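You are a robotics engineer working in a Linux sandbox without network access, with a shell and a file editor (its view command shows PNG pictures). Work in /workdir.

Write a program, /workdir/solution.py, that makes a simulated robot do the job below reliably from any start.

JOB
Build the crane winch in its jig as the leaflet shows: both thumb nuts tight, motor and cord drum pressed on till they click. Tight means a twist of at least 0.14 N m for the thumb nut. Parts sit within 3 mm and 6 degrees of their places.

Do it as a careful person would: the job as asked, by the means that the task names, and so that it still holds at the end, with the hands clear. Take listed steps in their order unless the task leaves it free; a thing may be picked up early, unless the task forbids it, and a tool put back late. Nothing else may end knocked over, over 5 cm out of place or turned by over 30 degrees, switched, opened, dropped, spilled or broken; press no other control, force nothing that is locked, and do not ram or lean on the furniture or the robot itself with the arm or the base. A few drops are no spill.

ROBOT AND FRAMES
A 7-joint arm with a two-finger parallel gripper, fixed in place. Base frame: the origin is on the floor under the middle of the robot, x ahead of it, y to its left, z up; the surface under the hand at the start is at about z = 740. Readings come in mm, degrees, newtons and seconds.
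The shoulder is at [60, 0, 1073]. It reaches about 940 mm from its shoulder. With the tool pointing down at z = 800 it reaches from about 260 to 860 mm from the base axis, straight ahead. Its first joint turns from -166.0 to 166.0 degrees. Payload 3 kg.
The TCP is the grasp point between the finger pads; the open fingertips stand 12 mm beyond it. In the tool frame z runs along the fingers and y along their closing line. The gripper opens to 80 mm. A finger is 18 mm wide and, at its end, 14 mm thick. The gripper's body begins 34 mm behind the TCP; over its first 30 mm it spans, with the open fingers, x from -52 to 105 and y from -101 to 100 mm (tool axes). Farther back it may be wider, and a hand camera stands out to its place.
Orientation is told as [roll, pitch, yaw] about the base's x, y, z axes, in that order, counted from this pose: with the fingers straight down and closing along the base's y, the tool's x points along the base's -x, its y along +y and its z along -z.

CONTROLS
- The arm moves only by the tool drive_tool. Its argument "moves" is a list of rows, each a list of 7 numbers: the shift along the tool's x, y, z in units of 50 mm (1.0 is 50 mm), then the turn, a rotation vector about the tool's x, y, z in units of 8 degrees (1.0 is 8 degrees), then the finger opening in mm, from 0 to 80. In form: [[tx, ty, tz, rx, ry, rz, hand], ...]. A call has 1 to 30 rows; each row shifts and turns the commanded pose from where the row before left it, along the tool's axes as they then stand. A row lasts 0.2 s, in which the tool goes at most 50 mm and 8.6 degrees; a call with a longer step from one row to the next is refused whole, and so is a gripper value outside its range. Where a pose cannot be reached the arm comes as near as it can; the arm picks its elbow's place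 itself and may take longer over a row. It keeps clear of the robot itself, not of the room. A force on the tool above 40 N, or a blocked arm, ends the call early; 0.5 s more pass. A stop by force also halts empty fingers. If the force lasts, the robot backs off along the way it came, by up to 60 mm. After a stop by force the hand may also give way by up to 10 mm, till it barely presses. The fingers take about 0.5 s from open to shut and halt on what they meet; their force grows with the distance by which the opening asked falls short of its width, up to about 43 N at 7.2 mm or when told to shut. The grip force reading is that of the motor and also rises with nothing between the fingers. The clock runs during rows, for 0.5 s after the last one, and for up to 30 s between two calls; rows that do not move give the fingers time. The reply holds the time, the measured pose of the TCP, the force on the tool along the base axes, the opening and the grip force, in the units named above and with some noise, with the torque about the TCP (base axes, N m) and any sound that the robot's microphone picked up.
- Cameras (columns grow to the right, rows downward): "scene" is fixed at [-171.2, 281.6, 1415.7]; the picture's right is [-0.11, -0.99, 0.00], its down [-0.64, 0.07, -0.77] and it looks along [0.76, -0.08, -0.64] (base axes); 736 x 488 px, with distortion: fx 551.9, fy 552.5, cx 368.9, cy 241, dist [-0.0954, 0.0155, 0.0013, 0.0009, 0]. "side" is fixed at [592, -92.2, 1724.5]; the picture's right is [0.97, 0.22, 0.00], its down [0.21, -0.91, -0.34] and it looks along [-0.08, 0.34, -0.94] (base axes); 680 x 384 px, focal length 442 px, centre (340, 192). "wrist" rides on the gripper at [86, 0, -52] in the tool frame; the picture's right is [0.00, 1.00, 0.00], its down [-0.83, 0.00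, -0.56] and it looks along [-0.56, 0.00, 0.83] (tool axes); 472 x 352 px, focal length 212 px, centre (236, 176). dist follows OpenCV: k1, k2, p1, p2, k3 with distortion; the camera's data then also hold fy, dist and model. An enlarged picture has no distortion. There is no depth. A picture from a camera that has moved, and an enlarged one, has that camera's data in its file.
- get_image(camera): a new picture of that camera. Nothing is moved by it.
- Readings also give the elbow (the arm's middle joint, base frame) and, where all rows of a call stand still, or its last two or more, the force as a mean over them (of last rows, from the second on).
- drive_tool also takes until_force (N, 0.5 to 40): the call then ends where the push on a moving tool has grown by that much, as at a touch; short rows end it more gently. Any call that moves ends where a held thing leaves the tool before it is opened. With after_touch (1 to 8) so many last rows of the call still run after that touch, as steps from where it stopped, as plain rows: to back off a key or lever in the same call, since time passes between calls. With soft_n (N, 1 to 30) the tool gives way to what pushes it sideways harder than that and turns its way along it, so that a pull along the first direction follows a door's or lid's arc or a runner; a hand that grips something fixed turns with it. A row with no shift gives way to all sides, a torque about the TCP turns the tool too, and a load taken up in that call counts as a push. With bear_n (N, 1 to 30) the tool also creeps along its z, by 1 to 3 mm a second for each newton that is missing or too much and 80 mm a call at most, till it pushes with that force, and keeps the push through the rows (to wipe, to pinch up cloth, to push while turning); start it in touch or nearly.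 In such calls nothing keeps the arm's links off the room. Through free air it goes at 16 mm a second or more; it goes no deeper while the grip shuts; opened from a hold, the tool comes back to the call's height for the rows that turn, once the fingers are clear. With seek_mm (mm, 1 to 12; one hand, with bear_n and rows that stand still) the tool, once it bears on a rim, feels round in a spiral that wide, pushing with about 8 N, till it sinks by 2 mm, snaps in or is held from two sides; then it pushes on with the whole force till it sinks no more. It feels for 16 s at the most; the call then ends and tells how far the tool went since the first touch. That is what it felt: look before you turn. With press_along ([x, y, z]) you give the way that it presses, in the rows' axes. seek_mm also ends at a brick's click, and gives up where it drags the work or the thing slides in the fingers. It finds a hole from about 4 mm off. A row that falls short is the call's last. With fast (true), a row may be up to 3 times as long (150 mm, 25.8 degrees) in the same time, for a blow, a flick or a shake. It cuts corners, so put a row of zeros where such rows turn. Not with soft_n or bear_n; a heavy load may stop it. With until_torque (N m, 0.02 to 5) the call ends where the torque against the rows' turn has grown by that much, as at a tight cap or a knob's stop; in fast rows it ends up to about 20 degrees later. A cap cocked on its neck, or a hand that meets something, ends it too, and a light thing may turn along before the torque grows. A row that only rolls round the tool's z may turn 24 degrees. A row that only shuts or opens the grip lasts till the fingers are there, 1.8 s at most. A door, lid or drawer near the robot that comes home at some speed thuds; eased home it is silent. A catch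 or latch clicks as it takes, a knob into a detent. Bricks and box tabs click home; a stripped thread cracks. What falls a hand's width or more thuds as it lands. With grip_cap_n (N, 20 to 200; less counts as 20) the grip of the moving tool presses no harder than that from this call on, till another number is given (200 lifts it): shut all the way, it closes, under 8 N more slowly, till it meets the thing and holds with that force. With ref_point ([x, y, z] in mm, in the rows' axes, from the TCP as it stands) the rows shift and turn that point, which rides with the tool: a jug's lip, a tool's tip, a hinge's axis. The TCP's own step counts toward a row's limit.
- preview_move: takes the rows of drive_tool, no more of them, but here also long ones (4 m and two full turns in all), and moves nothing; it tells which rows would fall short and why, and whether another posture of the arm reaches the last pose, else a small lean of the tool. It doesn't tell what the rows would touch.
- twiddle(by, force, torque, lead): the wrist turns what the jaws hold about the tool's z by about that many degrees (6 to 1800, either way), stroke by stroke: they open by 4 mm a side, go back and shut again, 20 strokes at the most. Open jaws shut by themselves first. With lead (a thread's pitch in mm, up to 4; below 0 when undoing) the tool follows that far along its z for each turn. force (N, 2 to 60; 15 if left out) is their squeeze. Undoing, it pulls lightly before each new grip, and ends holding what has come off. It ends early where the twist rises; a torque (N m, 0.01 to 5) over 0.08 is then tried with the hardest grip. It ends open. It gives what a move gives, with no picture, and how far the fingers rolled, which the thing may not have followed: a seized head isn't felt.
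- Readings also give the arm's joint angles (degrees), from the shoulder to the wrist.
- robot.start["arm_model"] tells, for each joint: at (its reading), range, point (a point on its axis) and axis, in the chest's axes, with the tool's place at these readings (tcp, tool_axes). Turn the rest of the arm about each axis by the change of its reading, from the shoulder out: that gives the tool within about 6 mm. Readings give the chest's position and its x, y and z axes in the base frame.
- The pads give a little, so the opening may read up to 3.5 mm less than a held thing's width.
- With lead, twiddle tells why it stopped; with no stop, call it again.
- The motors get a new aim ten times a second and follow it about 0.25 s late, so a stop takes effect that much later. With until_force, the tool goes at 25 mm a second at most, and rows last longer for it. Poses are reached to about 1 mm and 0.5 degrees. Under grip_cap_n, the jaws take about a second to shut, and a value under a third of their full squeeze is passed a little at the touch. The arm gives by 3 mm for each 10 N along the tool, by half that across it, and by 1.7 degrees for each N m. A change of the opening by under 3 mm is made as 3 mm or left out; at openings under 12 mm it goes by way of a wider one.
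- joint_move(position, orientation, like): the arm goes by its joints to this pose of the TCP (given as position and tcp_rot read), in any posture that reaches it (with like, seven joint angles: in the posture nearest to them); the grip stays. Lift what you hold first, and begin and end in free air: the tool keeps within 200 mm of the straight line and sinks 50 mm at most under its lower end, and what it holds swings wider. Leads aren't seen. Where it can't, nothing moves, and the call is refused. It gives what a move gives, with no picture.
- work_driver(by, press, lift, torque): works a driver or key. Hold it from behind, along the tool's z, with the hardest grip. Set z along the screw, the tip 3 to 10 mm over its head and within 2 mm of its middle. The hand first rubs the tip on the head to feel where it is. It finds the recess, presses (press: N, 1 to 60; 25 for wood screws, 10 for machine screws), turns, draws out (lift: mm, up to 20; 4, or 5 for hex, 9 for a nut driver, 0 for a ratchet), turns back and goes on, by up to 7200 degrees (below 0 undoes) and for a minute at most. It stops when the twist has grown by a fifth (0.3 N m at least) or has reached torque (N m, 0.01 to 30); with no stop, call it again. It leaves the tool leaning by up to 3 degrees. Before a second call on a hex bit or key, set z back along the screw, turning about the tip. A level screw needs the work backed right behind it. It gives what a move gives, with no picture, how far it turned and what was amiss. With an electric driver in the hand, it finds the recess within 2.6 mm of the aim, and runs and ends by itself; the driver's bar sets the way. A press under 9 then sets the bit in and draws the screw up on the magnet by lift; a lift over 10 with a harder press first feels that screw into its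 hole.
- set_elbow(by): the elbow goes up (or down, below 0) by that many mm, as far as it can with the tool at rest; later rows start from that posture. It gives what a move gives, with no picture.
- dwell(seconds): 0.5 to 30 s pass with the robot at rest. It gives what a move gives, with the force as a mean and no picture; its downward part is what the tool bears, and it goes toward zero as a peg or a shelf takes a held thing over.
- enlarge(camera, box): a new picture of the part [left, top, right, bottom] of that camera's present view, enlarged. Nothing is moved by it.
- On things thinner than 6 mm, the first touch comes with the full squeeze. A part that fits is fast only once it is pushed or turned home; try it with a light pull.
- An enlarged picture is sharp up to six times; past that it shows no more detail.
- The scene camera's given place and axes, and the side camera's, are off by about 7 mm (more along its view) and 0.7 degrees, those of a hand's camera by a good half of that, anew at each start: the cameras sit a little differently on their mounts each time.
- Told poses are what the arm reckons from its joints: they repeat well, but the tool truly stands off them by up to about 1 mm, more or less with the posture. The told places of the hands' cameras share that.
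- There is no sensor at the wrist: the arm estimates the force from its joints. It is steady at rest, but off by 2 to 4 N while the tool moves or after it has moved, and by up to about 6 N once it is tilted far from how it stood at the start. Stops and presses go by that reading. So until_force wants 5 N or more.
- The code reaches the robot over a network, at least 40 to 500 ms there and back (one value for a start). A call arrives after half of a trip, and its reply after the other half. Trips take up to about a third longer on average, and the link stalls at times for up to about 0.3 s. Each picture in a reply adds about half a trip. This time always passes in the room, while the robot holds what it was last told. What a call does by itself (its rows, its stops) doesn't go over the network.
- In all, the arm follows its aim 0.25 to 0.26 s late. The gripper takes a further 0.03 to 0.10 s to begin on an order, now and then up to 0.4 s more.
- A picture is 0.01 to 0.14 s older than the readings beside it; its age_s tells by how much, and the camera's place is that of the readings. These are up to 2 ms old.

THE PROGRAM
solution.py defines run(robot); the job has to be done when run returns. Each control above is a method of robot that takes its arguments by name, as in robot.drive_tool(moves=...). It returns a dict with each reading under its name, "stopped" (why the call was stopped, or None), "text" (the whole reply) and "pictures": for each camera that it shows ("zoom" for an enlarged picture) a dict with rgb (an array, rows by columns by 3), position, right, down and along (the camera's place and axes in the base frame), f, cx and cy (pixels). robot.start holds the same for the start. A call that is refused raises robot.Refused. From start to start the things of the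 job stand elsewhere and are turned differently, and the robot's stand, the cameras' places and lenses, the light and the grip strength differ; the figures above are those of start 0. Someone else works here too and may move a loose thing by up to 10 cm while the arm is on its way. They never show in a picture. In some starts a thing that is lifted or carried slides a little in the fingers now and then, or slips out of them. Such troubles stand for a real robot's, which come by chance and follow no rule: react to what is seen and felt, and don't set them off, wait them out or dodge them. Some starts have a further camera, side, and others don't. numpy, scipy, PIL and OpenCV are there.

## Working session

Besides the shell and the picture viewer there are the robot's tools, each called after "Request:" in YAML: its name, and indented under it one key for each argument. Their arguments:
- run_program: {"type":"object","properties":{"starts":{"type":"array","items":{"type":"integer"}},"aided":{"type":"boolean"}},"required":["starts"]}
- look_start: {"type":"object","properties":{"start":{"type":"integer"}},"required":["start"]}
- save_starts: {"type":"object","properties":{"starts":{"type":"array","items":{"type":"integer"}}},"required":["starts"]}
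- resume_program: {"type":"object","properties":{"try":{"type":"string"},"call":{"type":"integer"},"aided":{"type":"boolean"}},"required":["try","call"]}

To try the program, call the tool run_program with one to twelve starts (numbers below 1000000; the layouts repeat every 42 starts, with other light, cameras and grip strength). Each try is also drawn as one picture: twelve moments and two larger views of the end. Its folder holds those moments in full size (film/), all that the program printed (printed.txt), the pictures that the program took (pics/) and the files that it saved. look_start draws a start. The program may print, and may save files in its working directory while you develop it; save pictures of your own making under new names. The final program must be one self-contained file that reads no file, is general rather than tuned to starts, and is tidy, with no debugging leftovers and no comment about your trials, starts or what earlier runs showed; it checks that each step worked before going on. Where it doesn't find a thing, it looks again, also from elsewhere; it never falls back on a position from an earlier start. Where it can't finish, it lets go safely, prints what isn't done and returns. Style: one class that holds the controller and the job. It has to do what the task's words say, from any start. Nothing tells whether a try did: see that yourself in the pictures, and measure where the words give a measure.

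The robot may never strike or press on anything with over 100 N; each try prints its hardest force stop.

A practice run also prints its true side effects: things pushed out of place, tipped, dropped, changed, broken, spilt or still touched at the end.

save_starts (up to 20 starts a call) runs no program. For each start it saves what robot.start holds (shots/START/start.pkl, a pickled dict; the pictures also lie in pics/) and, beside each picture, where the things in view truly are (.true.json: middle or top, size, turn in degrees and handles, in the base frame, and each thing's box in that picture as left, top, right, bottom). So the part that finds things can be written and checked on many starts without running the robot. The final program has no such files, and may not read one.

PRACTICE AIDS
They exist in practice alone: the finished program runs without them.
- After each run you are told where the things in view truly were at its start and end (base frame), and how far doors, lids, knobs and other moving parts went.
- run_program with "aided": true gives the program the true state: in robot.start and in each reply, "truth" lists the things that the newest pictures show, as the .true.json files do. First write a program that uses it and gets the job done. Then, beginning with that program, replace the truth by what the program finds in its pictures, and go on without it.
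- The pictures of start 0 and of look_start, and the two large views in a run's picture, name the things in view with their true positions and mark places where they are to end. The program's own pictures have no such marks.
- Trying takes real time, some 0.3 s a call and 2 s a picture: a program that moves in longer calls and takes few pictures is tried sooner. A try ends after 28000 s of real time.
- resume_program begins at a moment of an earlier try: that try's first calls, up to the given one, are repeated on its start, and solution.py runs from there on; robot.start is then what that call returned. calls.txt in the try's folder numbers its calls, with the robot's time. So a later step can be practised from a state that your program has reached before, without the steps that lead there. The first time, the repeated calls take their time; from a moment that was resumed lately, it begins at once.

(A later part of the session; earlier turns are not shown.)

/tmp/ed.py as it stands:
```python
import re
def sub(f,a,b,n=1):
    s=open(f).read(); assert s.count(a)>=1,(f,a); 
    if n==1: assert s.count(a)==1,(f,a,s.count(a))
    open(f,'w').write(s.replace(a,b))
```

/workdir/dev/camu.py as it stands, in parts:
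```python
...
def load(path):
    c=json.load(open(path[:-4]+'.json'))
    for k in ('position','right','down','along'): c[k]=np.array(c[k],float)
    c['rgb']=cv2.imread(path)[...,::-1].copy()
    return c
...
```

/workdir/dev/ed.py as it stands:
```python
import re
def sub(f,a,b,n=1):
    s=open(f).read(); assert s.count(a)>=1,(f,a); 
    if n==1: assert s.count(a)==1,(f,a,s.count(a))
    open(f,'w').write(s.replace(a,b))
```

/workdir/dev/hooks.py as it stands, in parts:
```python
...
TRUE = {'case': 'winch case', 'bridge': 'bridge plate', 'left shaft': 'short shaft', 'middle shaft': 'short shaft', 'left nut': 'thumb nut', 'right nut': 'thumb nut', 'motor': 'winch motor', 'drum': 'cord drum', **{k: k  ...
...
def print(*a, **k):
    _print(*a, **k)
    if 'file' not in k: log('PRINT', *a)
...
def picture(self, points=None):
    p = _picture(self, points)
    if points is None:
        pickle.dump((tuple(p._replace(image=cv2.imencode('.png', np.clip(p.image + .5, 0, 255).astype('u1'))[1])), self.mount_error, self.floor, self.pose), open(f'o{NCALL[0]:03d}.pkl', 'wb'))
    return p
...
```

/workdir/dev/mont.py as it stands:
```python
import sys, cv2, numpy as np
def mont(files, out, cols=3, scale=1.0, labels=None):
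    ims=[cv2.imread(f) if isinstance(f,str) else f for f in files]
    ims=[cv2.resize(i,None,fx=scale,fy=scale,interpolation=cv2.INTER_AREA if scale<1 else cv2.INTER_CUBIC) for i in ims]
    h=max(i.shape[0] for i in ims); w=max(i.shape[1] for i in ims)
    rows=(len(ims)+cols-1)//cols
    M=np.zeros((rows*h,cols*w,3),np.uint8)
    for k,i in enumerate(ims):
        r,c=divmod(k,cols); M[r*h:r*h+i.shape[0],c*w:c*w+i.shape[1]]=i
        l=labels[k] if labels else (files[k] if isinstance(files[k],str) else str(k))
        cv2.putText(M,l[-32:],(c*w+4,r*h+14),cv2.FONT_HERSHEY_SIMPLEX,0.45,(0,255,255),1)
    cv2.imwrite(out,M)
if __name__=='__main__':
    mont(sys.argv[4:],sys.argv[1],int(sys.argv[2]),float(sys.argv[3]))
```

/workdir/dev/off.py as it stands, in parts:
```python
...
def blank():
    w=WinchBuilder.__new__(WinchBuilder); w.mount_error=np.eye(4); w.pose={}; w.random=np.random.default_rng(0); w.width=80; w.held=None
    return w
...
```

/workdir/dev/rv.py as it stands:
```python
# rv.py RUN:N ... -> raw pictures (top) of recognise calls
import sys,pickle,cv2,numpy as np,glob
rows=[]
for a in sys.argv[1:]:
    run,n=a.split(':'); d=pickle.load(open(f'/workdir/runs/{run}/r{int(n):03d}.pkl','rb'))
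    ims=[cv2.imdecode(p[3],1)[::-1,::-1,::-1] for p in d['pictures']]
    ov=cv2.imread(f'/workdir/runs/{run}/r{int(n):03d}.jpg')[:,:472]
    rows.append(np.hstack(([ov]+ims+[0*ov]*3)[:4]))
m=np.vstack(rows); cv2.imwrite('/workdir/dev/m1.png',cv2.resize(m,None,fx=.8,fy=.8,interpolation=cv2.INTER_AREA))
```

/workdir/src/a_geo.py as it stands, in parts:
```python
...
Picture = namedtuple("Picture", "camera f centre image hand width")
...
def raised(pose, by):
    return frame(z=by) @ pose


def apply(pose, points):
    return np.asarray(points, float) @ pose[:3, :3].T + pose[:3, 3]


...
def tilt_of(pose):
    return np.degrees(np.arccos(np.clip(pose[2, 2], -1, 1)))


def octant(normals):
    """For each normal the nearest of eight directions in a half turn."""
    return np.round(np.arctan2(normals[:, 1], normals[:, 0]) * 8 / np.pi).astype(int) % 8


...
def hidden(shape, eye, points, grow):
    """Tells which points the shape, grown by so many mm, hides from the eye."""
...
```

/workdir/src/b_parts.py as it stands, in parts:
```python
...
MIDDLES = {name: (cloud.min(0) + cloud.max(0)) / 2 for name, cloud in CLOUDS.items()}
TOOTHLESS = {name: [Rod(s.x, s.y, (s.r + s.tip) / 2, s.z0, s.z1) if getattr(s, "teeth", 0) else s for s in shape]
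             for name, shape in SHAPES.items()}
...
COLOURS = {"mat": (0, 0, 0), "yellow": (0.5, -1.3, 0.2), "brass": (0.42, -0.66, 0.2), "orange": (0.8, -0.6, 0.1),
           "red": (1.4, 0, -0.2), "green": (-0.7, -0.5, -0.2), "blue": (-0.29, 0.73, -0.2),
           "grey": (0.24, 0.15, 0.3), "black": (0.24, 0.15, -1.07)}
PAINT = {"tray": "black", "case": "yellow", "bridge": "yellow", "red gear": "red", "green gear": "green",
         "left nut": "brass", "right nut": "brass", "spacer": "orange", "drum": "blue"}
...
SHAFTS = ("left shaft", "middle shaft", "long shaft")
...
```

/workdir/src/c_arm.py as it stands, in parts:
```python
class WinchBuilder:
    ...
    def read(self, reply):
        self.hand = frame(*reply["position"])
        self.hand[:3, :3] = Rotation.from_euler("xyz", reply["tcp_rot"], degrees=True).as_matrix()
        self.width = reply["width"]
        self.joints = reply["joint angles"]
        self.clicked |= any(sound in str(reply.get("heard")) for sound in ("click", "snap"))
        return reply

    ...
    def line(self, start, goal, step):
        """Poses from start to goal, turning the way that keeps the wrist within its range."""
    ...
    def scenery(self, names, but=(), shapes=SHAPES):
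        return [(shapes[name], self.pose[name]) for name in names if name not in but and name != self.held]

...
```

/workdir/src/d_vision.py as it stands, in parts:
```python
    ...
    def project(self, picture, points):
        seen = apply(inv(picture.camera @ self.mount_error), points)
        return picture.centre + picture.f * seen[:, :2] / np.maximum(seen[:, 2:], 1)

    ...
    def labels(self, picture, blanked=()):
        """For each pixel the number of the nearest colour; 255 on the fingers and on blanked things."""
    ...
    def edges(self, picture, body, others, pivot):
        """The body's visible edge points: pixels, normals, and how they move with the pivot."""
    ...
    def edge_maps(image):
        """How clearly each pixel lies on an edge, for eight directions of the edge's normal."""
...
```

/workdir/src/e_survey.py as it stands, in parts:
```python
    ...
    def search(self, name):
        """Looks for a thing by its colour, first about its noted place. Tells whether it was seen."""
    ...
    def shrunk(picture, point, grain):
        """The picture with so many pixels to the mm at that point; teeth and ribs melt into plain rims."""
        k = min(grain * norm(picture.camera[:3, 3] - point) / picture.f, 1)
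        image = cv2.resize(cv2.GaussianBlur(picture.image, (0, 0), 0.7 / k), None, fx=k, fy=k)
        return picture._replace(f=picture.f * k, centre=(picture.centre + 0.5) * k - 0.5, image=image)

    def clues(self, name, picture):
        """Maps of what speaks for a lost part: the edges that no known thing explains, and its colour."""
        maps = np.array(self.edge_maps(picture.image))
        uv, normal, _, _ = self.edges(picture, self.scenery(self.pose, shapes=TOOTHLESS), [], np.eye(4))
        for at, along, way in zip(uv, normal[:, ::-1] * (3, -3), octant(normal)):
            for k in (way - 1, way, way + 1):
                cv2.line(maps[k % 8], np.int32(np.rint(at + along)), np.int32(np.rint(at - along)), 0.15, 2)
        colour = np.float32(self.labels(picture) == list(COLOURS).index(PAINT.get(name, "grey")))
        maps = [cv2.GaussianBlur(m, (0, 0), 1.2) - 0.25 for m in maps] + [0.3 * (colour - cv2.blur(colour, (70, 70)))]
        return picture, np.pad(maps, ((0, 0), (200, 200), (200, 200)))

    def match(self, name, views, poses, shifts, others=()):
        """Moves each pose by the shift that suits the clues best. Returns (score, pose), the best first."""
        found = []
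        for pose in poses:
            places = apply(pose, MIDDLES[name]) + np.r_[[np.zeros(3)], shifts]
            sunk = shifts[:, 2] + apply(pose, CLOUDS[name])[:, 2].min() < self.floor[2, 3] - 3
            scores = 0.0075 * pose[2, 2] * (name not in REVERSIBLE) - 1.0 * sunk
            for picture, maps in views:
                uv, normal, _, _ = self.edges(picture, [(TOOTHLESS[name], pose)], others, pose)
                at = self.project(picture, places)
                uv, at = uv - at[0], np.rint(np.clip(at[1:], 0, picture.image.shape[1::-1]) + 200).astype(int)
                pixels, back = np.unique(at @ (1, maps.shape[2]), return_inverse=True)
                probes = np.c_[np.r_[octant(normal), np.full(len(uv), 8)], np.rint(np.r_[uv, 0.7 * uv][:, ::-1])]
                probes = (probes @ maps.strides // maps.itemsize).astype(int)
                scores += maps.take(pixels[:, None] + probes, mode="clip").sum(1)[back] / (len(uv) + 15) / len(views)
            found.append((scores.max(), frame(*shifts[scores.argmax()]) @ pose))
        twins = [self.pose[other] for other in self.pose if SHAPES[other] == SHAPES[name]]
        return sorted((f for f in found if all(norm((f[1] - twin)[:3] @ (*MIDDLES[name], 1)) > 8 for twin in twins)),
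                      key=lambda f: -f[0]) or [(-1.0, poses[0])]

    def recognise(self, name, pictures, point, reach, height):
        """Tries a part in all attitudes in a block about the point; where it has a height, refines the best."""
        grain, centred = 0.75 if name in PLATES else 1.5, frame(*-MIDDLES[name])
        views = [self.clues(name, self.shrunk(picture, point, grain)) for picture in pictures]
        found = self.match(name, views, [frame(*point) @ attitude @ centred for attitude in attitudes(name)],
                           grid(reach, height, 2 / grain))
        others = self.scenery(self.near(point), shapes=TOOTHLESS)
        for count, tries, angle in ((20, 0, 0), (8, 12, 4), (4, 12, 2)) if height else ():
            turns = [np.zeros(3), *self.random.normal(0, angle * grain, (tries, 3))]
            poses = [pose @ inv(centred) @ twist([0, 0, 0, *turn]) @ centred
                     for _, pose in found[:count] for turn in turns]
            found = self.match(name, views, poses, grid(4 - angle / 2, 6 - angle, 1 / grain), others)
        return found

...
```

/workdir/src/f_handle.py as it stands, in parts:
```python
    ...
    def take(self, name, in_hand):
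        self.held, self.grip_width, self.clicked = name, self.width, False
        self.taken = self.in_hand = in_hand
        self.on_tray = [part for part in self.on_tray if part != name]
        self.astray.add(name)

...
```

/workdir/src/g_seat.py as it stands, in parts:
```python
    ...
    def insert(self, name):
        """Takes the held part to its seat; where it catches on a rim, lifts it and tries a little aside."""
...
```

View /workdir/dev/m1.png

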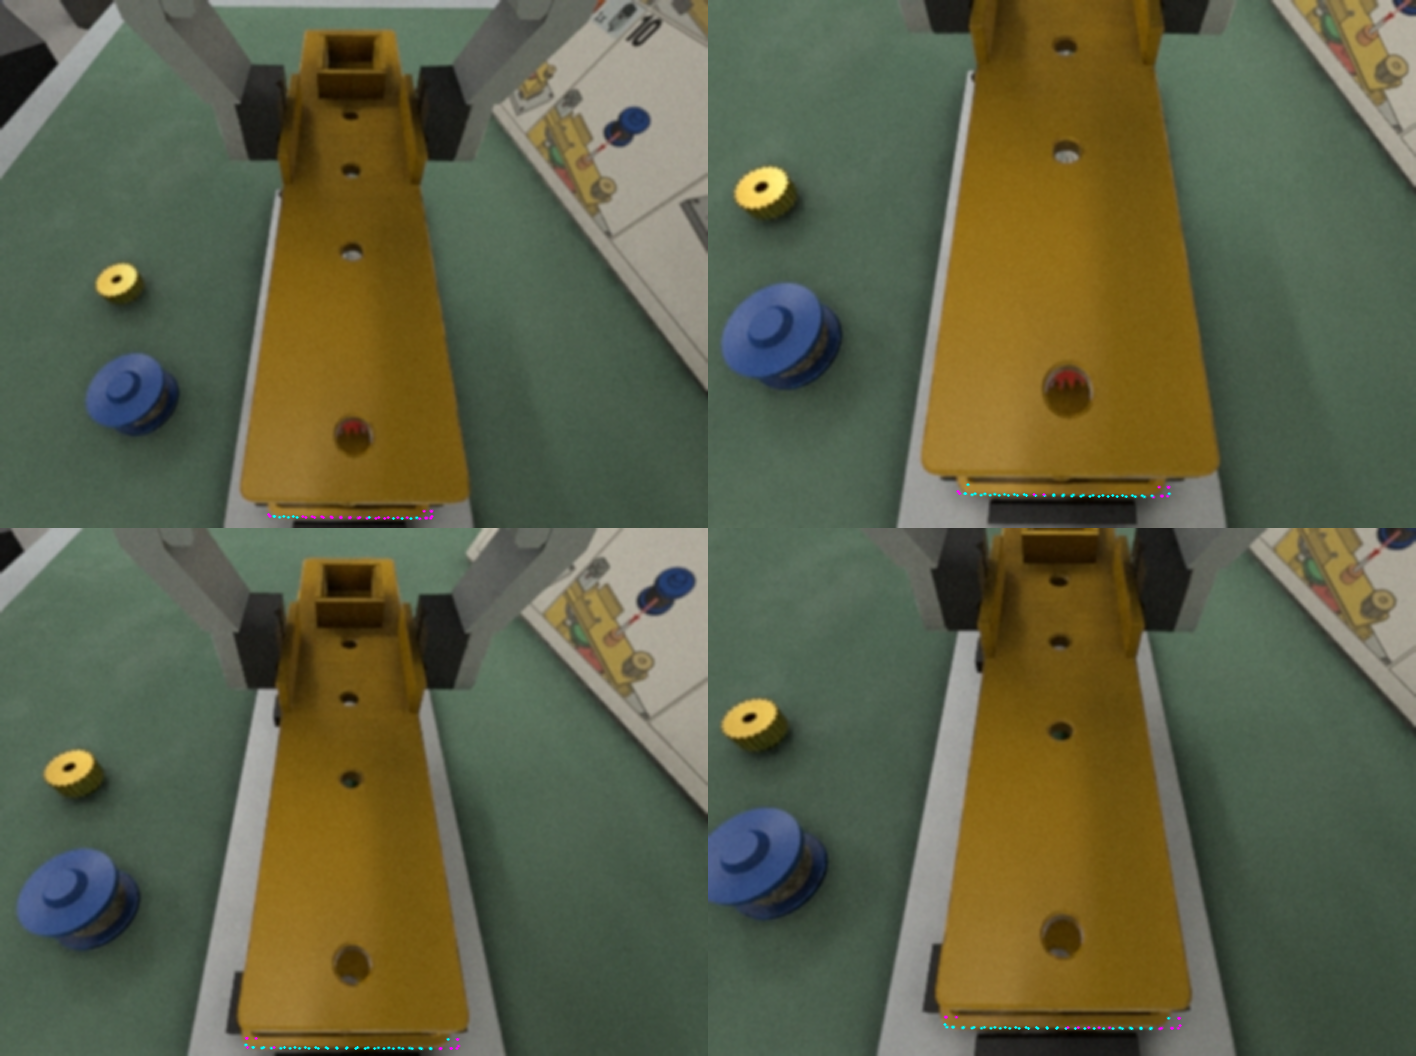

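```bash
cd /workdir && python - <<'E'
import glob,re
for d in sorted(glob.glob('runs/02[5-6]*/')+glob.glob('runs/03[13]*/')):
    on=False;out=[];n=0
    for l in open(d+'log.txt'):
        if l.startswith('>> insert bridge'): on=True
        if on and 'case q' in l:
            v=eval(re.search(r' d (\[.*?\])',l)[1]); out.append(f'({v[0]:.1f},{v[1]:.1f},{v[5]:.1f})')
        if on and 'until_force' in l: n+=1
        if on and 'seek' in l: out.append('SEEK')
        if l.startswith('<< insert bridge'): on=False
    print(d[5:-1],n,' '.join(out)[:100])
E
```

```text
025_start10 2 (-0.0,0.0,0.0) (-0.0,0.0,0.0)
025_start11 2 (-0.1,-0.1,0.0) (-0.2,0.1,0.0)
025_start12 2 (0.2,-1.2,0.3) (-0.2,0.0,-0.7)
025_start13 4 (-0.1,-1.0,-0.4) (0.2,-0.6,0.2) (0.0,-0.2,-0.0) (-0.0,0.0,0.0)
025_start14 2 (0.3,-1.1,-0.3) (-0.4,-0.2,0.5)
025_start15 0 
025_start16 2 (-1.3,0.8,-0.4) (-0.1,0.2,0.1)
025_start17 3 (-0.2,-0.0,0.1) (0.2,-0.3,0.1)
025_start18 2 (0.3,-0.1,-0.1) (-0.5,0.1,-0.0)
025_start6 2 (-0.0,-0.1,-0.2) (0.0,0.1,0.3)
025_start8 2 (-0.1,-0.1,-0.1) (-0.3,0.4,-0.1)
025_start9 2 (-0.0,-0.0,0.0) (-0.0,-0.0,0.0)
026_start11 0 
026_start12 2 (0.0,0.0,-0.0) (0.0,0.0,-0.0)
026_start13 2 (0.6,-1.5,-0.2) (-0.0,-0.0,0.3)
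026_start15 2 (-1.1,-0.1,0.0) (0.2,0.2,0.0)
026_start18 2 (0.3,0.4,-0.1) (-0.2,0.3,0.1)
026_start3 2 (-0.0,0.0,0.0) (-0.0,0.0,0.0)
026_start44 3 (0.2,0.4,-0.1) (-0.8,0.6,0.0)
026_start45 2 (-0.0,-0.0,-0.0) (-0.0,-0.0,-0.0)
026_start48 0 
026_start53 0 
026_start57 2 (-0.8,0.2,0.2) (0.0,-0.4,-0.2)
026_start6 6 (-0.3,0.4,0.1) (-0.1,0.0,0.0) SEEK (0.1,-0.6,0.2)
031_start0 2 (-0.9,0.0,-0.0) (0.1,0.2,0.1)
031_start1 2 (0.4,-0.2,-0.0) (-0.3,0.4,-0.1)
031_start11 2 (-0.2,-0.2,-0.0) (0.0,0.7,0.5)
031_start14 2 (0.1,-1.6,-0.3) (0.3,-0.1,0.2)
031_start15 2 (-1.2,-0.4,-0.0) (0.2,0.4,0.0)
031_start18 3 (0.1,0.2,0.0) (-0.2,-0.2,-0.1)
031_start3 2 (0.0,-0.0,-0.0) (0.0,-0.0,-0.0)
031_start4 3 (0.4,0.6,-0.1) (-0.1,1.0,-0.0)
031_start48 2 (-1.0,0.4,0.0) (-0.4,-0.1,0.0)
031_start53 2 (-0.1,-0.1,0.0) (-0.0,-0.0,-0.0)
031_start6 2 (-0.4,0.2,0.0) (-0.2,0.1,0.0)
031_start9 2 (-0.0,0.0,-0.0) (-0.0,0.0,-0.0)
033_start14 5 (0.2,0.9,-0.3) (-0.1,0.8,-0.0) (-0.1,0.5,-0.1) SEEK
033_start2 3 (0.0,0.0,-0.0) (0.0,0.0,-0.0)
033_start3 2 (0.0,-0.0,0.0) (0.0,-0.0,0.0)
033_start47 2 (0.3,-1.3,-0.0) (-0.0,-0.3,-0.3)
033_start50 2 (0.3,0.7,-0.0) (-0.1,0.5,-0.2)
033_start58 2 (-0.9,0.2,-0.0) (0.0,0.0,-0.0)
```

```bash
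cd /workdir && python - <<'E'
import glob,re
for d in sorted(glob.glob('runs/02[4-6]*/')+glob.glob('runs/03[13]*/')):
    L=open(d+'log.txt').read().split('\n'); cur='';prev=None;pp=None;held=False
    for i,l in enumerate(L):
        if l.startswith('>> mount'): cur=l[9:]
        m=re.match(r'#(\d+) t(\d+) drive n(\d+).*? p (\[.*?\]).* w ([\d.]+) g',l)
        if m:
            if 'left the tool' in l: print(d[5:-1],cur,'| n',m[3],re.search(r'row (\d+)',l)[0],'from',prev,'at',[round(x) for x in eval(m[4])])
            prev=[round(x) for x in eval(m[4])]
E
```

```text
024_start3 long shaft | n 12 row 8 from [177, -23, 83] at [39, -1, 116]
025_start15 case | n 7 row 6 from [1, 0, 39] at [1, 0, 34]
025_start18 right nut | n 8 row 7 from [69, 74, 46] at [68, 3, 88]
025_start6 case | n 22 row 5 from [-287, 73, 44] at [-267, 68, 139]
025_start6 right nut | n 14 row 8 from [223, -64, 43] at [140, -29, 87]
026_start11 middle shaft | n 15 row 6 from [215, -43, 62] at [137, -27, 104]
026_start48 left shaft | n 15 row 15 from [249, 63, 63] at [-19, -1, 66]
026_start53 case | n 13 row 11 from [-248, 17, 39] at [-22, 2, 43]
031_start11 left nut | n 17 row 3 from [182, -189, 39] at [166, -177, 82]
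031_start14 left nut | n 12 row 7 from [-27, -120, 40] at [-49, -52, 82]
031_start14 left nut | n 7 row 7 from [-180, -3, 19] at [-180, -2, 44]
031_start14 left nut | n 12 row 12 from [-199, 10, 39] at [-66, -1, 82]
031_start14 spacer | n 18 row 18 from [181, 174, 40] at [32, 1, 123]
031_start3 left nut | n 15 row 4 from [-140, 54, 38] at [-133, 49, 81]
031_start3 motor | n 4 row 4 from [23, -54, 102] at [24, -55, 121]
031_start48 case | n 22 row 7 from [-286, 74, 39] at [-236, 61, 124]
031_start48 case | n 4 row 4 from [0, 0, 43] at [1, -10, 32]
031_start53 drum | n 14 row 5 from [81, 77, 39] at [77, 71, 122]
033_start14 motor | n 7 row 7 from [327, 24, 43] at [326, 24, 68]
033_start2 bridge | n 18 row 9 from [-281, -96, 40] at [-182, -62, 124]
033_start47 right nut | n 10 row 4 from [28, 141, 40] at [35, 116, 83]
```

```bash
cd /workdir && cat > dev/sh.py <<'E'
exec(open('/workdir/dev/off.py').read())
import re
def LR(f):
    d=pickle.load(open(f,'rb'))
    d['pictures']=[Picture(*p)._replace(image=cv2.imdecode(p[3],1).astype('f4')) for p in d['pictures']]
    w=blank(); w.mount_error=d['mount']; w.floor=d['floor']; w.pose=dict(d['pose']); w.leaflet=d['leaflet']; w.built=d['built']; w.on_tray=d['on_tray']
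    return w,d
def records(run):
    for dd in sorted(glob.glob(f'/workdir/runs/{run}*/')):
        last={}
        for l in open(dd+'log.txt'):
            m=re.match(r'\s+TRUE moved (.*?) (\[.*\]) yaw (\S+) tilt (\S+)',l)
            if m: last[m[1]]=(np.array(eval(m[2])),float(m[4]))
            m=re.match(r'\s+REC r(\d+) (.*? shaft) (3d|scan) (\[.*?\])',l)
            if m: yield dd.split('start')[1][:-1],int(m[1]),m[3],np.array(eval(m[4])),last.get('long shaft' if 'long' in m[2] else 'short shaft'),f'{dd}r{int(m[1]):03d}.pkl'
E
python - <<'E'
exec(open('/workdir/dev/sh.py').read())
prev=None
for s,n,k,pt,t,f in records('032'):
    key=(s,None if t is None else tuple(t[0]))
    if key!=prev: print('\n',s,t,end=': '); prev=key
    if t is not None and norm((pt-t[0])[:2])<(20 if k=='3d' else 75): print(f'{k[0]}{n}',end=' ')
E
python dev/rv.py 032_start13:84 032_start2:107 032_start8:100 032_start7:74
```

```text
 1 (array([122.7, -59.8,   1.6]), 90.0): 
 10 (array([-13.6, -22.3,  14.4]), 90.0): 365 s67 373 
 10 (array([-12.9, -18.7,  14.4]), 90.0): 3105 
 10 (array([-20. , -23. ,  14.4]), 90.0): 3116 s118 s132 
 10 (array([-34.8, -29.3,  21.4]), 90.0): 
 10 (array([ -65.3, -126.2,    1.4]), 90.0): 3379 
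 10 (array([-24.2,  18.1,  11.4]), 90.0): 3407 s409 3415 s423 
 12 (array([39. , 23.2, 14.8]), 90.0): s81 393 s95 3101 3108 s110 s159 3171 
 12 (array([ -4.9, -17.9,  36.8]), 0.0): s185 
 12 (array([ -6.9, -14.9,  36.8]), 0.0): s230 
 12 (array([ 16.2, -59.9,  28.8]), 7.0): s265 
 12 (array([ 16.2, -53.9,  29.8]), 6.0): 
 13 (array([72.8, 74.5,  1. ]), 90.0): 384 
 13 (array([  96. , -118.6,    1. ]), 90.0): 3101 
 13 (array([-175.5,  -30.6,   16. ]), 180.0): 3121 s123 s125 s371 3377 s428 3434 
 2 (array([156.8,  36.3,   1.7]), 90.0): s101 3107 3118 
 5 (array([-46.3,  18.2,  14.5]), 90.0): s302 3308 3315 
 5 (array([-48.5,  21.7,  14.5]), 90.0): 3327 s329 3335 3348 s350 3356 3362 s370 3389 s391 3397 3403 3409 3415 s417 3436 s438 3444 3450 3457 s459 3465 3471 3484 s486 3492 3498 s506 3525 s527 3534 3540 3546 3552 
 7 (array([ 14.1, -10.3,  14.5]), 90.0): 374 s76 382 
 8 (array([104.5,  71.5,   1.2]), 90.0): 3100 
 8 (array([ 203.8, -119.2,    1.2]), 90.0): 3126 
 8 (array([31.8,  2.8, 23.2]), 92.0): 3198 
```

View /workdir/dev/m1.png

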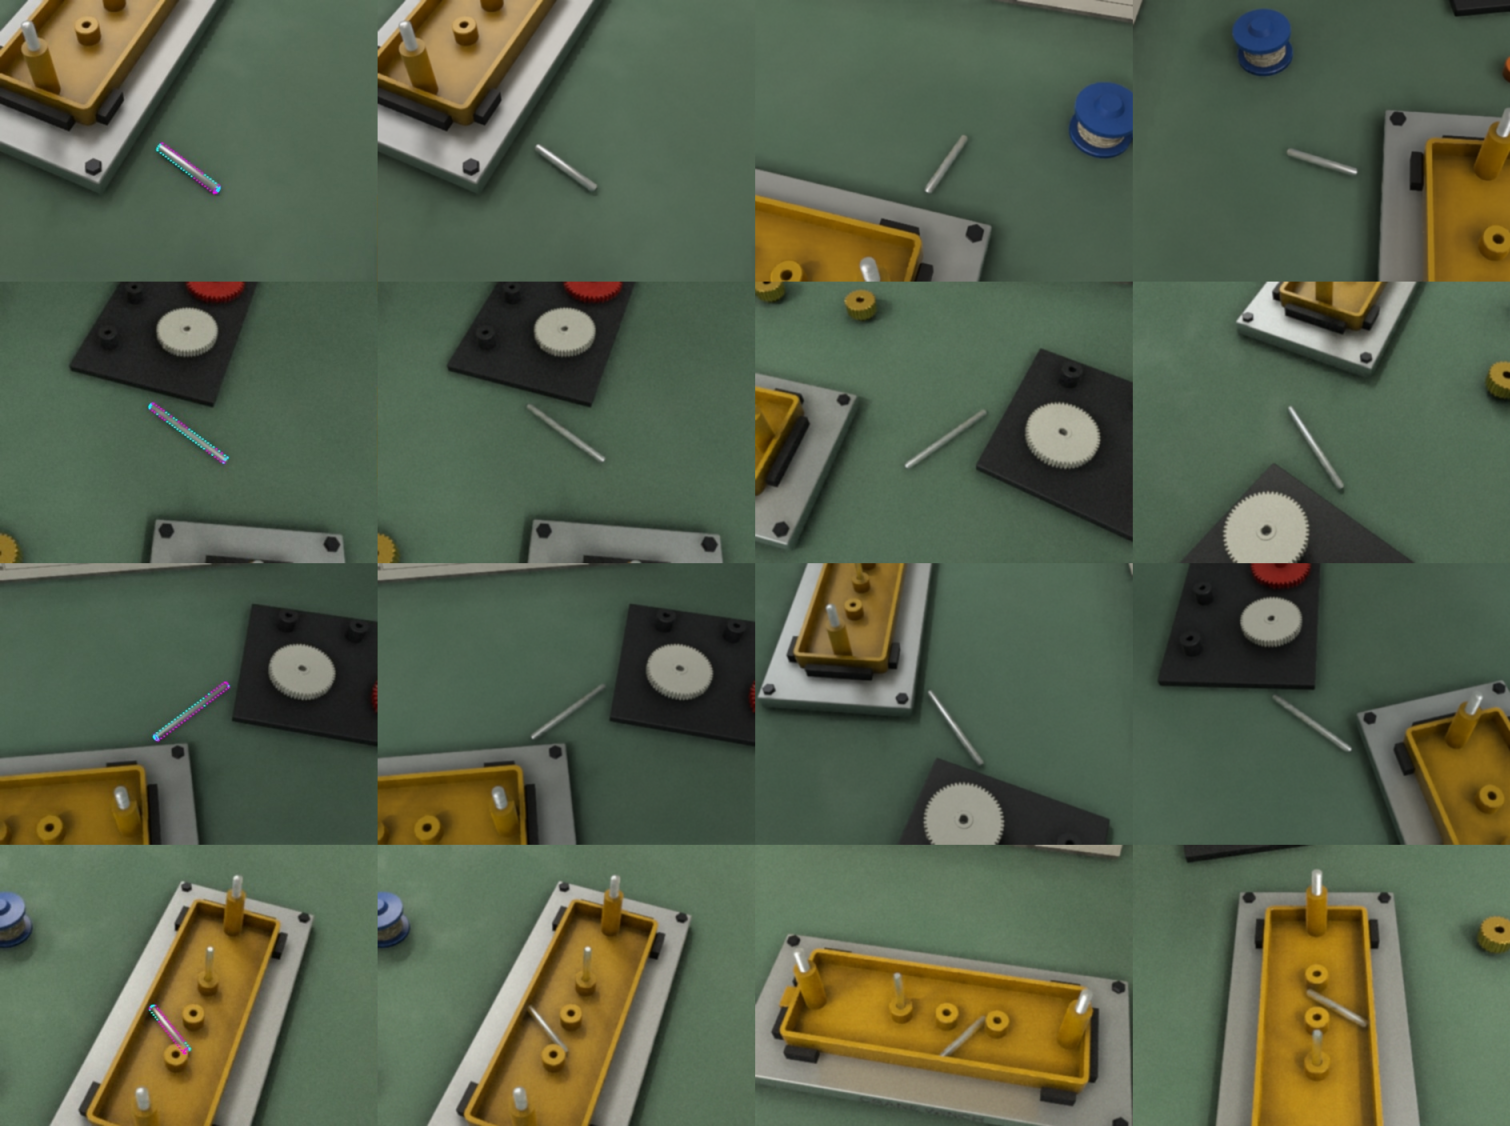

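```bash
cd /workdir && cp -r src src_ctx6 && python - <<'E'
import sys; sys.path.insert(0,'dev')
from ed import sub
f='src/e_survey.py'
sub(f,'''        """Maps of what speaks for a lost part: the edges that no known thing explains, and its colour."""
        maps = np.array(self.edge_maps(picture.image))
''','''        """Maps of what speaks for a lost part: the edges that no known thing explains, and its colour.

        A shaft mirrors what is about it, so its map shows thin pale streaks instead.
        """
        if name in SHAFTS:
            rise = cv2.morphologyEx(picture.image[..., 2], cv2.MORPH_TOPHAT, np.ones((8, 8)))
            return picture, np.pad([rise ** 2 / (rise ** 2 + 300)], ((0, 0), (200, 200), (200, 200)))
        maps = np.array(self.edge_maps(picture.image))
''')
sub(f,'''    def match(self, name, views, poses, shifts, others=()):''','''    def probes(self, name, picture, pose, others):
        """Where a part at this pose bears on the clues: the map, the pixel from its middle, and the weight."""
        middle = self.project(picture, apply(pose, [MIDDLES[name]]))
        if name not in SHAFTS:
            uv, normal, _, _ = self.edges(picture, [(TOOTHLESS[name], pose)], others, pose)
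            return np.r_[octant(normal), [8] * len(uv)], np.r_[uv - middle, 0.7 * (uv - middle)], np.ones(2 * len(uv)) / (len(uv) + 15)
        half = MIDDLES[name][2]
        along = np.r_[np.arange(1 - half, half), np.outer((-1, 1), np.arange(2, 14) + half).ravel()]
        points, eye = apply(pose, MIDDLES[name] + np.outer(along, (0, 0, 1))), picture.camera[:3, 3]
        seen = ~np.any([hidden(shape, apply(inv(at), eye), apply(inv(at), points), -1) for shape, at in others] or [along > 99], axis=0)
        weight = np.where(abs(along) < half, 1, -half / 16)[seen] / ((abs(along[seen]) < half).sum() + 8)
        return np.zeros(seen.sum()), self.project(picture, points[seen]) - middle, weight

    def match(self, name, views, poses, shifts, others=()):''')
sub(f,'''            places = apply(pose, MIDDLES[name]) + np.r_[[np.zeros(3)], shifts]
''','''            places = apply(pose, MIDDLES[name]) + shifts
''')
sub(f,'''                uv, normal, _, _ = self.edges(picture, [(TOOTHLESS[name], pose)], others, pose)
                at = self.project(picture, places)
                uv, at = uv - at[0], np.rint(np.clip(at[1:], 0, picture.image.shape[1::-1]) + 200).astype(int)
                pixels, back = np.unique(at @ (1, maps.shape[2]), return_inverse=True)
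                probes = np.c_[np.r_[octant(normal), np.full(len(uv), 8)], np.rint(np.r_[uv, 0.7 * uv][:, ::-1])]
                probes = (probes @ maps.strides // maps.itemsize).astype(int)
                scores += maps.take(pixels[:, None] + probes, mode="clip").sum(1)[back] / (len(uv) + 15) / len(views)
''','''                layer, uv, weight = self.probes(name, picture, pose, others)
                at = np.rint(np.clip(self.project(picture, places), 0, picture.image.shape[1::-1]) + 200).astype(int)
                pixels, back = np.unique(at @ (1, maps.shape[2]), return_inverse=True)
                probes = (np.c_[layer, np.rint(uv[:, ::-1])] @ maps.strides // maps.itemsize).astype(int)
                scores += (maps.take(pixels[:, None] + probes, mode="clip") @ weight)[back] / len(views)
''')
E
cat > dev/sh1.py <<'E'
exec(open('/workdir/dev/sh.py').read())
TRUE={'10':[65,73,105,379,407],'12':[93,101,108,171],'13':[84,101,121,377,434],'2':[107],'5':[308,327,335,348],'7':[74,82],'8':[100,126,198]}
FALSE={'1':[100,110,125,170,299],'10':[79,130,164,231,253],'12':[79,116,151],'13':[66,72,149,184,260,479],'5':[341,368,376],'7':[88,136,158,181,218,224],'8':[120]}
R={(s,n):(t,f) for s,n,k,pt,t,f in records('032')}
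for tag,D in (('T',TRUE),('F',FALSE)):
  for s,ns in D.items():
    for n in ns:
        t,f=R[s,n]; w,d=LR(f); t0=time.time(); out=w.recognise(d['name'],d['pictures'],*d['args'])
        sc,p=out[0]; c=apply(inv(w.floor)@p,MIDDLES[d['name']])
        print(tag,s,n,f'{sc:.2f} err',np.round(c-t[0],1) if norm(c-t[0])<12 else f'{norm(c-t[0]):.0f} at {np.round(c)}',f'tilt {tilt_of(p):.0f} {time.time()-t0:.1f}s')
E
python dev/sh1.py
```

```text
T 10 65 0.66 err [-0.5  0.7  2. ] tilt 84 2.7s
T 10 73 0.65 err [0.1 0.5 2. ] tilt 82 2.6s
T 10 105 0.75 err [-0.4  0.   1.3] tilt 87 2.6s
T 10 379 0.75 err [ 0.2 -0.1  2.1] tilt 88 1.5s
T 10 407 0.46 err [  1.9 -11.    0.3] tilt 91 2.7s
T 12 93 0.58 err [ 0.4  1.1 -2.5] tilt 96 3.6s
T 12 101 0.72 err [1.4 0.1 0.1] tilt 89 3.6s
T 12 108 0.67 err [ 0.6 -0.2  0.3] tilt 87 2.5s
T 12 171 0.69 err [0.1 0.1 0.9] tilt 95 2.5s
T 13 84 0.72 err [-1.1  0.1  2. ] tilt 87 2.2s
T 13 101 0.77 err [-0.3 -1.2  1.8] tilt 90 1.6s
T 13 121 0.30 err 18 at [-175.  -30.   34.] tilt 33 1.5s
T 13 377 0.31 err 18 at [-176.  -30.   34.] tilt 33 1.6s
T 13 434 0.29 err 22 at [-174.  -29.   38.] tilt 33 1.5s
T 2 107 0.79 err [-0.3 -0.9  0.6] tilt 91 3.3s
T 5 308 0.75 err [ 0.7 -0.2  0.8] tilt 90 4.3s
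T 5 327 0.74 err [ 1.7 -0.3  0.8] tilt 88 3.5s
T 5 335 0.74 err [-0.2 -0.3  0.8] tilt 88 3.4s
T 5 348 0.75 err [0.6 0.2 0.8] tilt 90 3.5s
T 7 74 0.72 err [0.  0.3 0.4] tilt 94 3.7s
T 7 82 0.72 err [0.  0.9 1. ] tilt 90 3.7s
T 8 100 0.74 err [ 0.1 -0.   1.2] tilt 90 2.9s
T 8 126 0.82 err [ 0.9 -0.   1.5] tilt 90 2.1s
T 8 198 0.77 err [ 0.5 -1.   1.5] tilt 87 4.8s
F 1 100 0.39 err 133 at [19. -1. 60.] tilt 51 4.4s
F 1 110 0.41 err 196 at [-43.  45.   9.] tilt 91 4.6s
F 1 125 0.48 err 216 at [-66.  44.  11.] tilt 94 4.4s
F 1 170 0.47 err 195 at [-43.  44.  10.] tilt 94 4.5s
F 1 299 0.49 err 82 at [98. 18.  7.] tilt 97 4.0s
F 10 79 0.49 err 77 at [-52.  44.  10.] tilt 86 3.4s
F 10 130 0.45 err 76 at [-55.  44.  10.] tilt 91 2.6s
F 10 164 0.44 err 96 at [68.  1. 46.] tilt 11 3.5s
F 10 231 0.52 err 124 at [67. 31. 57.] tilt 6 3.6s
F 10 253 0.55 err 30 at [-49. -35.  48.] tilt 32 3.4s
F 12 79 0.51 err 84 at [-15.   6.  77.] tilt 82 3.9s
F 12 116 0.44 err 92 at [-50.  44.   8.] tilt 74 3.6s
F 12 151 0.52 err 105 at [-44.   1.  75.] tilt 91 3.8s
F 13 66 0.43 err 90 at [69.  0. 52.] tilt 20 3.8s
F 13 72 0.52 err 32 at [82. 46. 11.] tilt 92 3.7s
F 13 149 0.41 err 132 at [-60.  34.  22.] tilt 23 2.7s
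F 13 184 0.25 err 199 at [-267. -204.   47.] tilt 35 2.1s
F 13 260 0.40 err 207 at [-376.  -80.    4.] tilt 91 1.8s
F 13 479 0.46 err 212 at [-192.  181.    6.] tilt 90 3.2s
F 5 341 0.45 err 42 at [-83.  46.   9.] tilt 90 3.3s
F 5 368 0.49 err 75 at [-82. -46.  10.] tilt 91 2.6s
F 5 376 0.49 err 38 at [-67.   1.  40.] tilt 10 3.5s
F 7 88 0.41 err 61 at [55. 35. 12.] tilt 54 2.6s
F 7 136 0.45 err 89 at [-60.  38.  16.] tilt 42 3.5s
F 7 158 0.39 err 171 at [ 14. 160.   3.] tilt 87 3.8s
F 7 181 0.41 err 156 at [166.  23.  26.] tilt 56 3.9s
F 7 218 0.63 err 263 at [-184.  163.    8.] tilt 83 4.6s
F 7 224 0.62 err 238 at [-150.  162.    8.] tilt 83 3.5s
F 8 120 0.82 err [ 0.1 -0.1  1.5] tilt 91 2.3s
```

```bash
cd /workdir && cat > dev/sh2.py <<'E'
exec(open('/workdir/dev/sh.py').read())
S={'10':[67,118,132],'12':[81,95,110,159],'13':[60,68,74,123,371],'2':[101],'5':[302,329,350,370,391],'7':[76,90,104],'1':[102,112,119,127]}
R={(s,n):(t,f) for s,n,k,pt,t,f in records('032') if k=='scan'}
for s,ns in S.items():
    for n in ns:
        if (s,n) not in R: print('no',s,n,[k[1] for k in R if k[0]==s][:9]); continue
        t,f=R[s,n]; w,d=LR(f); t0=time.time(); out=w.recognise(d['name'],d['pictures'],*d['args']); seen=[];txt=''
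        for sc,p in out[:40]:
            c=apply(inv(w.floor)@p,MIDDLES[d['name']])
            if all(norm((c-o)[:2])>12 for o in seen) and len(seen)<4: seen.append(c); txt+=f' {sc:.2f}:{norm((c-t[0])[:2]):.0f}'
        print(s,n,f'true {np.abs(apply(inv(w.floor),d["args"][0])-t[0])[:2].max():.0f} off |',txt,f'{time.time()-t0:.1f}s')
E
python dev/sh2.py
```

```text
10 67 true 22 off |  0.74:0 0.66:51 0.66:12 0.65:93 1.0s
10 118 true 8 off |  0.70:59 0.68:1 0.65:45 0.65:67 1.0s
10 132 true 47 off |  0.73:58 0.68:77 0.63:2 0.60:66 1.0s
12 81 true 34 off |  0.73:0 0.66:117 0.65:13 0.64:70 1.0s
12 95 true 37 off |  0.75:1 0.69:61 0.65:48 0.63:41 1.0s
12 110 true 10 off |  0.72:10 0.67:59 0.66:48 0.64:63 1.0s
12 159 true 37 off |  0.75:1 0.67:61 0.60:49 1.0s
13 60 true 77 off |  0.70:43 0.65:171 0.61:116 0.59:96 1.1s
no 13 68 [60, 123, 125, 127, 129, 143, 157, 171, 205]
no 13 74 [60, 123, 125, 127, 129, 143, 157, 171, 205]
13 123 true 0 off |  0.66:77 0.58:3 1.1s
13 371 true 39 off |  0.60:2 1.1s
2 101 true 43 off |  0.78:3 0.59:83 0.57:77 0.54:113 1.3s
5 302 true 26 off |  0.77:0 0.67:13 0.62:37 0.61:56 1.1s
5 329 true 2 off |  0.74:1 0.69:13 0.64:52 0.61:59 1.1s
5 350 true 2 off |  0.71:1 0.70:12 0.65:32 0.63:51 1.1s
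5 370 true 38 off |  0.72:0 0.70:53 0.67:44 0.65:14 1.1s
5 391 true 2 off |  0.71:1 0.71:13 0.66:52 0.64:32 1.1s
7 76 true 10 off |  0.73:2 0.64:16 0.62:10 0.62:81 1.1s
7 90 true 70 off |  0.70:5 0.64:98 1.1s
no 7 104 [76, 90, 110, 124, 144, 152, 166, 168, 183]
no 1 102 [104, 119, 152, 186, 223, 273, 293, 359]
no 1 112 [104, 119, 152, 186, 223, 273, 293, 359]
1 119 true 148 off |  0.64:220 0.57:169 0.51:182 0.45:192 1.4s
no 1 127 [104, 119, 152, 186, 223, 273, 293, 359]
```

```bash
cd /workdir && python - <<'E'
import sys; sys.path.insert(0,'dev')
from ed import sub
f='src/e_survey.py'
s=open(f).read()
a=s.index('    def clues(self'); b=s.index('    def match(self')
s=s[:a]+'''    def clues(self, name, picture):
        """Maps of what speaks for a lost part: the edges that no known thing explains, and its colour."""
        maps = np.array(self.edge_maps(picture.image))
        uv, normal, _, _ = self.edges(picture, self.scenery(self.pose, shapes=TOOTHLESS), [], np.eye(4))
        for at, along, way in zip(uv, normal[:, ::-1] * (3, -3), octant(normal)):
            for k in (way - 1, way, way + 1):
                cv2.line(maps[k % 8], np.int32(np.rint(at + along)), np.int32(np.rint(at - along)), 0.15, 2)
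        colour = np.float32(self.labels(picture) == list(COLOURS).index(PAINT.get(name, "grey")))
        return [cv2.GaussianBlur(m, (0, 0), 1.2) - 0.25 for m in maps] + [0.3 * (colour - cv2.blur(colour, (70, 70)))]

    def streaks(self, picture):
        """The map of what speaks for a lost shaft: the thin pale streaks that no known thing explains."""
        rise = cv2.morphologyEx(picture.image[..., 2], cv2.MORPH_TOPHAT, np.ones((8, 8)))
        known = [(shape[-3::2] if shape is TOOTHLESS["case"] else shape, pose)
                 for shape, pose in self.scenery(self.pose, shapes=TOOTHLESS)]
        for at in self.edges(picture, known, self.scenery(self.built[:1]), np.eye(4))[0] if 0 else self.edges(picture, known, [], np.eye(4))[0]:
            cv2.circle(rise, np.int32(np.rint(at)), RAD, 9, -1)
        return [rise ** 2 / (rise ** 2 + 300)]

    def probes(self, name, picture, pose, others):
        """Where a part at this pose bears on the maps: the map, the pixel from the part's middle, and the weight."""
        middle = self.project(picture, apply(pose, [MIDDLES[name]]))
        if name not in SHAFTS:
            uv, normal, _, _ = self.edges(picture, [(TOOTHLESS[name], pose)], others, pose)
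            uv, count = uv - middle, len(uv)
            return np.r_[octant(normal), [8] * count], np.r_[uv, 0.7 * uv], np.ones(2 * count) / (count + 15)
        half, eye = MIDDLES[name][2], picture.camera[:3, 3]
        along = np.r_[np.arange(1 - half, half), np.outer((-1, 1), np.arange(2, 14) + half).ravel()]
        points = apply(raised(pose, 1), np.outer(along + half, (0, 0, 1)))
        for shape, at in others:
            seen = ~hidden(shape, apply(inv(at), eye), apply(inv(at), points), -0.3)
            along, points = along[seen], points[seen]
        inside = np.abs(along) < half
        return 0 * along, self.project(picture, points) - middle, np.where(inside, 1, -half / 16) / (inside.sum() + 8)

'''+s[b:]
open(f,'w').write(s)
sub(f,'''        views = [self.clues(name, self.shrunk(picture, point, grain)) for picture in pictures]
''','''        views = [(p, np.pad(self.streaks(p) if name in SHAFTS else self.clues(name, p), ((0,), (200,), (200,))))
                 for p in (self.shrunk(picture, point, grain) for picture in pictures)]
''')
E
sed -i '1a RAD=3' dev/sh1.py dev/sh2.py; python dev/sh1.py | cut -c1-46 | paste - - ; python dev/sh2.py | grep -v ^no
```

```text
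T 10 65 0.67 err [-0.5  0.7  0.6] tilt 87 2.5s	T 10 73 0.67 err [-0.8  0.5  1.3] tilt 91 2.7s
T 10 105 0.76 err [-0.9 -0.4  1.3] tilt 83 2.8	T 10 379 0.75 err [ 0.2 -0.1  0.8] tilt 87 1.9
T 10 407 0.35 err 13 at [-21.   6.   7.] tilt 	T 12 93 0.59 err [ 0.4  0.5 -1.9] tilt 83 4.2s
T 12 101 0.64 err [ 0.7  0.1 -2.5] tilt 83 3.8	T 12 108 0.56 err [ 0.6  1.8 -4.4] tilt 78 2.6
T 12 171 0.56 err [ 0.7  0.1 -1.1] tilt 91 3.0	T 13 84 0.73 err [-1.1  0.1  1.4] tilt 89 2.3s
T 13 101 0.77 err [-0.3 -1.2  0.5] tilt 90 1.6	T 13 121 0.30 err 14 at [-178.  -32.   30.] ti
T 13 377 0.30 err 18 at [-176.  -30.   34.] ti	T 13 434 0.29 err 14 at [-178.  -32.   30.] ti
T 2 107 0.79 err [-0.3 -0.9 -0.1] tilt 91 2.5s	T 5 308 0.75 err [ 0.7 -0.2  0.2] tilt 88 3.7s
T 5 327 0.75 err [ 0.7 -0.3 -0.5] tilt 91 3.7s	T 5 335 0.75 err [ 0.2  0.2 -1.8] tilt 94 3.6s
T 5 348 0.75 err [ 1.1 -0.3  0.2] tilt 88 4.5s	T 7 74 0.73 err [0.  0.3 0.4] tilt 89 5.2s
T 7 82 0.74 err [0.  0.3 0.4] tilt 88 4.2s	T 8 100 0.73 err [ 0.1 -0.  -0.1] tilt 90 3.0s
T 8 126 0.82 err [ 0.9 -0.   0.8] tilt 89 2.1s	T 8 198 0.77 err [ 0.5 -0.   0.1] tilt 93 5.3s
F 1 100 0.26 err 136 at [ 27. -17.  88.] tilt 	F 1 110 0.26 err 179 at [-32.  28.  23.] tilt 
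F 1 125 0.33 err 221 at [-74.  42.   5.] tilt 	F 1 170 0.40 err 195 at [-43.  43.   7.] tilt 
F 1 299 0.40 err 114 at [70. 28. 51.] tilt 24 	F 10 79 0.43 err 77 at [-54.  43.   9.] tilt 7
F 10 130 0.38 err 59 at [-46.  29.  24.] tilt 	F 10 164 0.37 err 100 at [59. -8. 75.] tilt 91
F 10 231 0.51 err 125 at [69. 29. 59.] tilt 16	F 10 253 0.62 err [-2.4  0.2 -0.1] tilt 96 3.3
F 12 79 0.44 err 62 at [ 9. -1. 64.] tilt 79 3	F 12 116 0.36 err 82 at [-42.  29.  28.] tilt 
F 12 151 0.39 err 102 at [-42.   1.  73.] tilt	F 13 66 0.35 err 110 at [59. -7. 73.] tilt 89 
F 13 72 0.37 err 46 at [75. 41. 33.] tilt 23 3	F 13 149 0.35 err 143 at [-45.  28.  24.] tilt
F 13 184 0.24 err 198 at [-268. -203.   47.] t	F 13 260 0.41 err 209 at [-378.  -82.    3.] t
F 13 479 0.48 err 213 at [-195.  181.    6.] t	F 5 341 0.39 err 16 at [-60.  28.  24.] tilt 4
F 5 368 0.31 err 75 at [-95. -37.  12.] tilt 3	F 5 376 0.38 err 48 at [-72.   7.  54.] tilt 3
F 7 88 0.33 err 56 at [45. 11. 56.] tilt 25 2.	F 7 136 0.38 err 74 at [-46.  30.  26.] tilt 7
F 7 158 0.38 err 170 at [ 14. 159.   4.] tilt 	F 7 181 0.28 err 155 at [163.  31.  16.] tilt 
F 7 218 0.63 err 262 at [-183.  163.    7.] ti	F 7 224 0.63 err 237 at [-149.  162.    8.] ti
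F 8 120 0.82 err [ 1.1 -0.1  0.8] tilt 89 2.0s	
10 67 true 22 off |  0.74:1 0.65:14 0.58:73 0.7s
10 118 true 8 off |  0.68:1 0.60:61 0.55:71 0.48:54 0.7s
10 132 true 47 off |  0.63:2 0.62:57 0.59:72 0.57:12 0.8s
12 81 true 34 off |  0.73:0 0.66:13 0.58:41 0.51:83 1.0s
12 95 true 37 off |  0.75:1 0.63:13 0.61:60 0.54:13 0.8s
12 110 true 10 off |  0.72:10 0.57:83 0.54:57 1.0s
12 159 true 37 off |  0.75:1 0.56:58 1.1s
13 60 true 77 off |  0.61:42 0.43:74 0.42:115 0.33:87 0.9s
13 123 true 0 off |  0.59:3 0.54:79 0.8s
13 371 true 39 off |  0.60:2 0.8s
2 101 true 43 off |  0.78:3 0.45:21 0.27:81 0.27:108 1.2s
5 302 true 26 off |  0.76:0 0.67:13 1.0s
5 329 true 2 off |  0.72:1 0.68:13 0.56:47 1.0s
5 350 true 2 off |  0.71:1 0.70:12 0.52:51 1.1s
5 370 true 38 off |  0.71:0 0.66:14 0.56:47 1.1s
5 391 true 2 off |  0.71:1 0.70:13 0.56:52 1.1s
7 76 true 10 off |  0.73:2 0.64:16 0.64:10 1.1s
7 90 true 70 off |  0.68:5 0.54:15 1.2s
1 119 true 148 off |  0.55:151 0.51:139 0.42:172 0.30:183 1.4s
```

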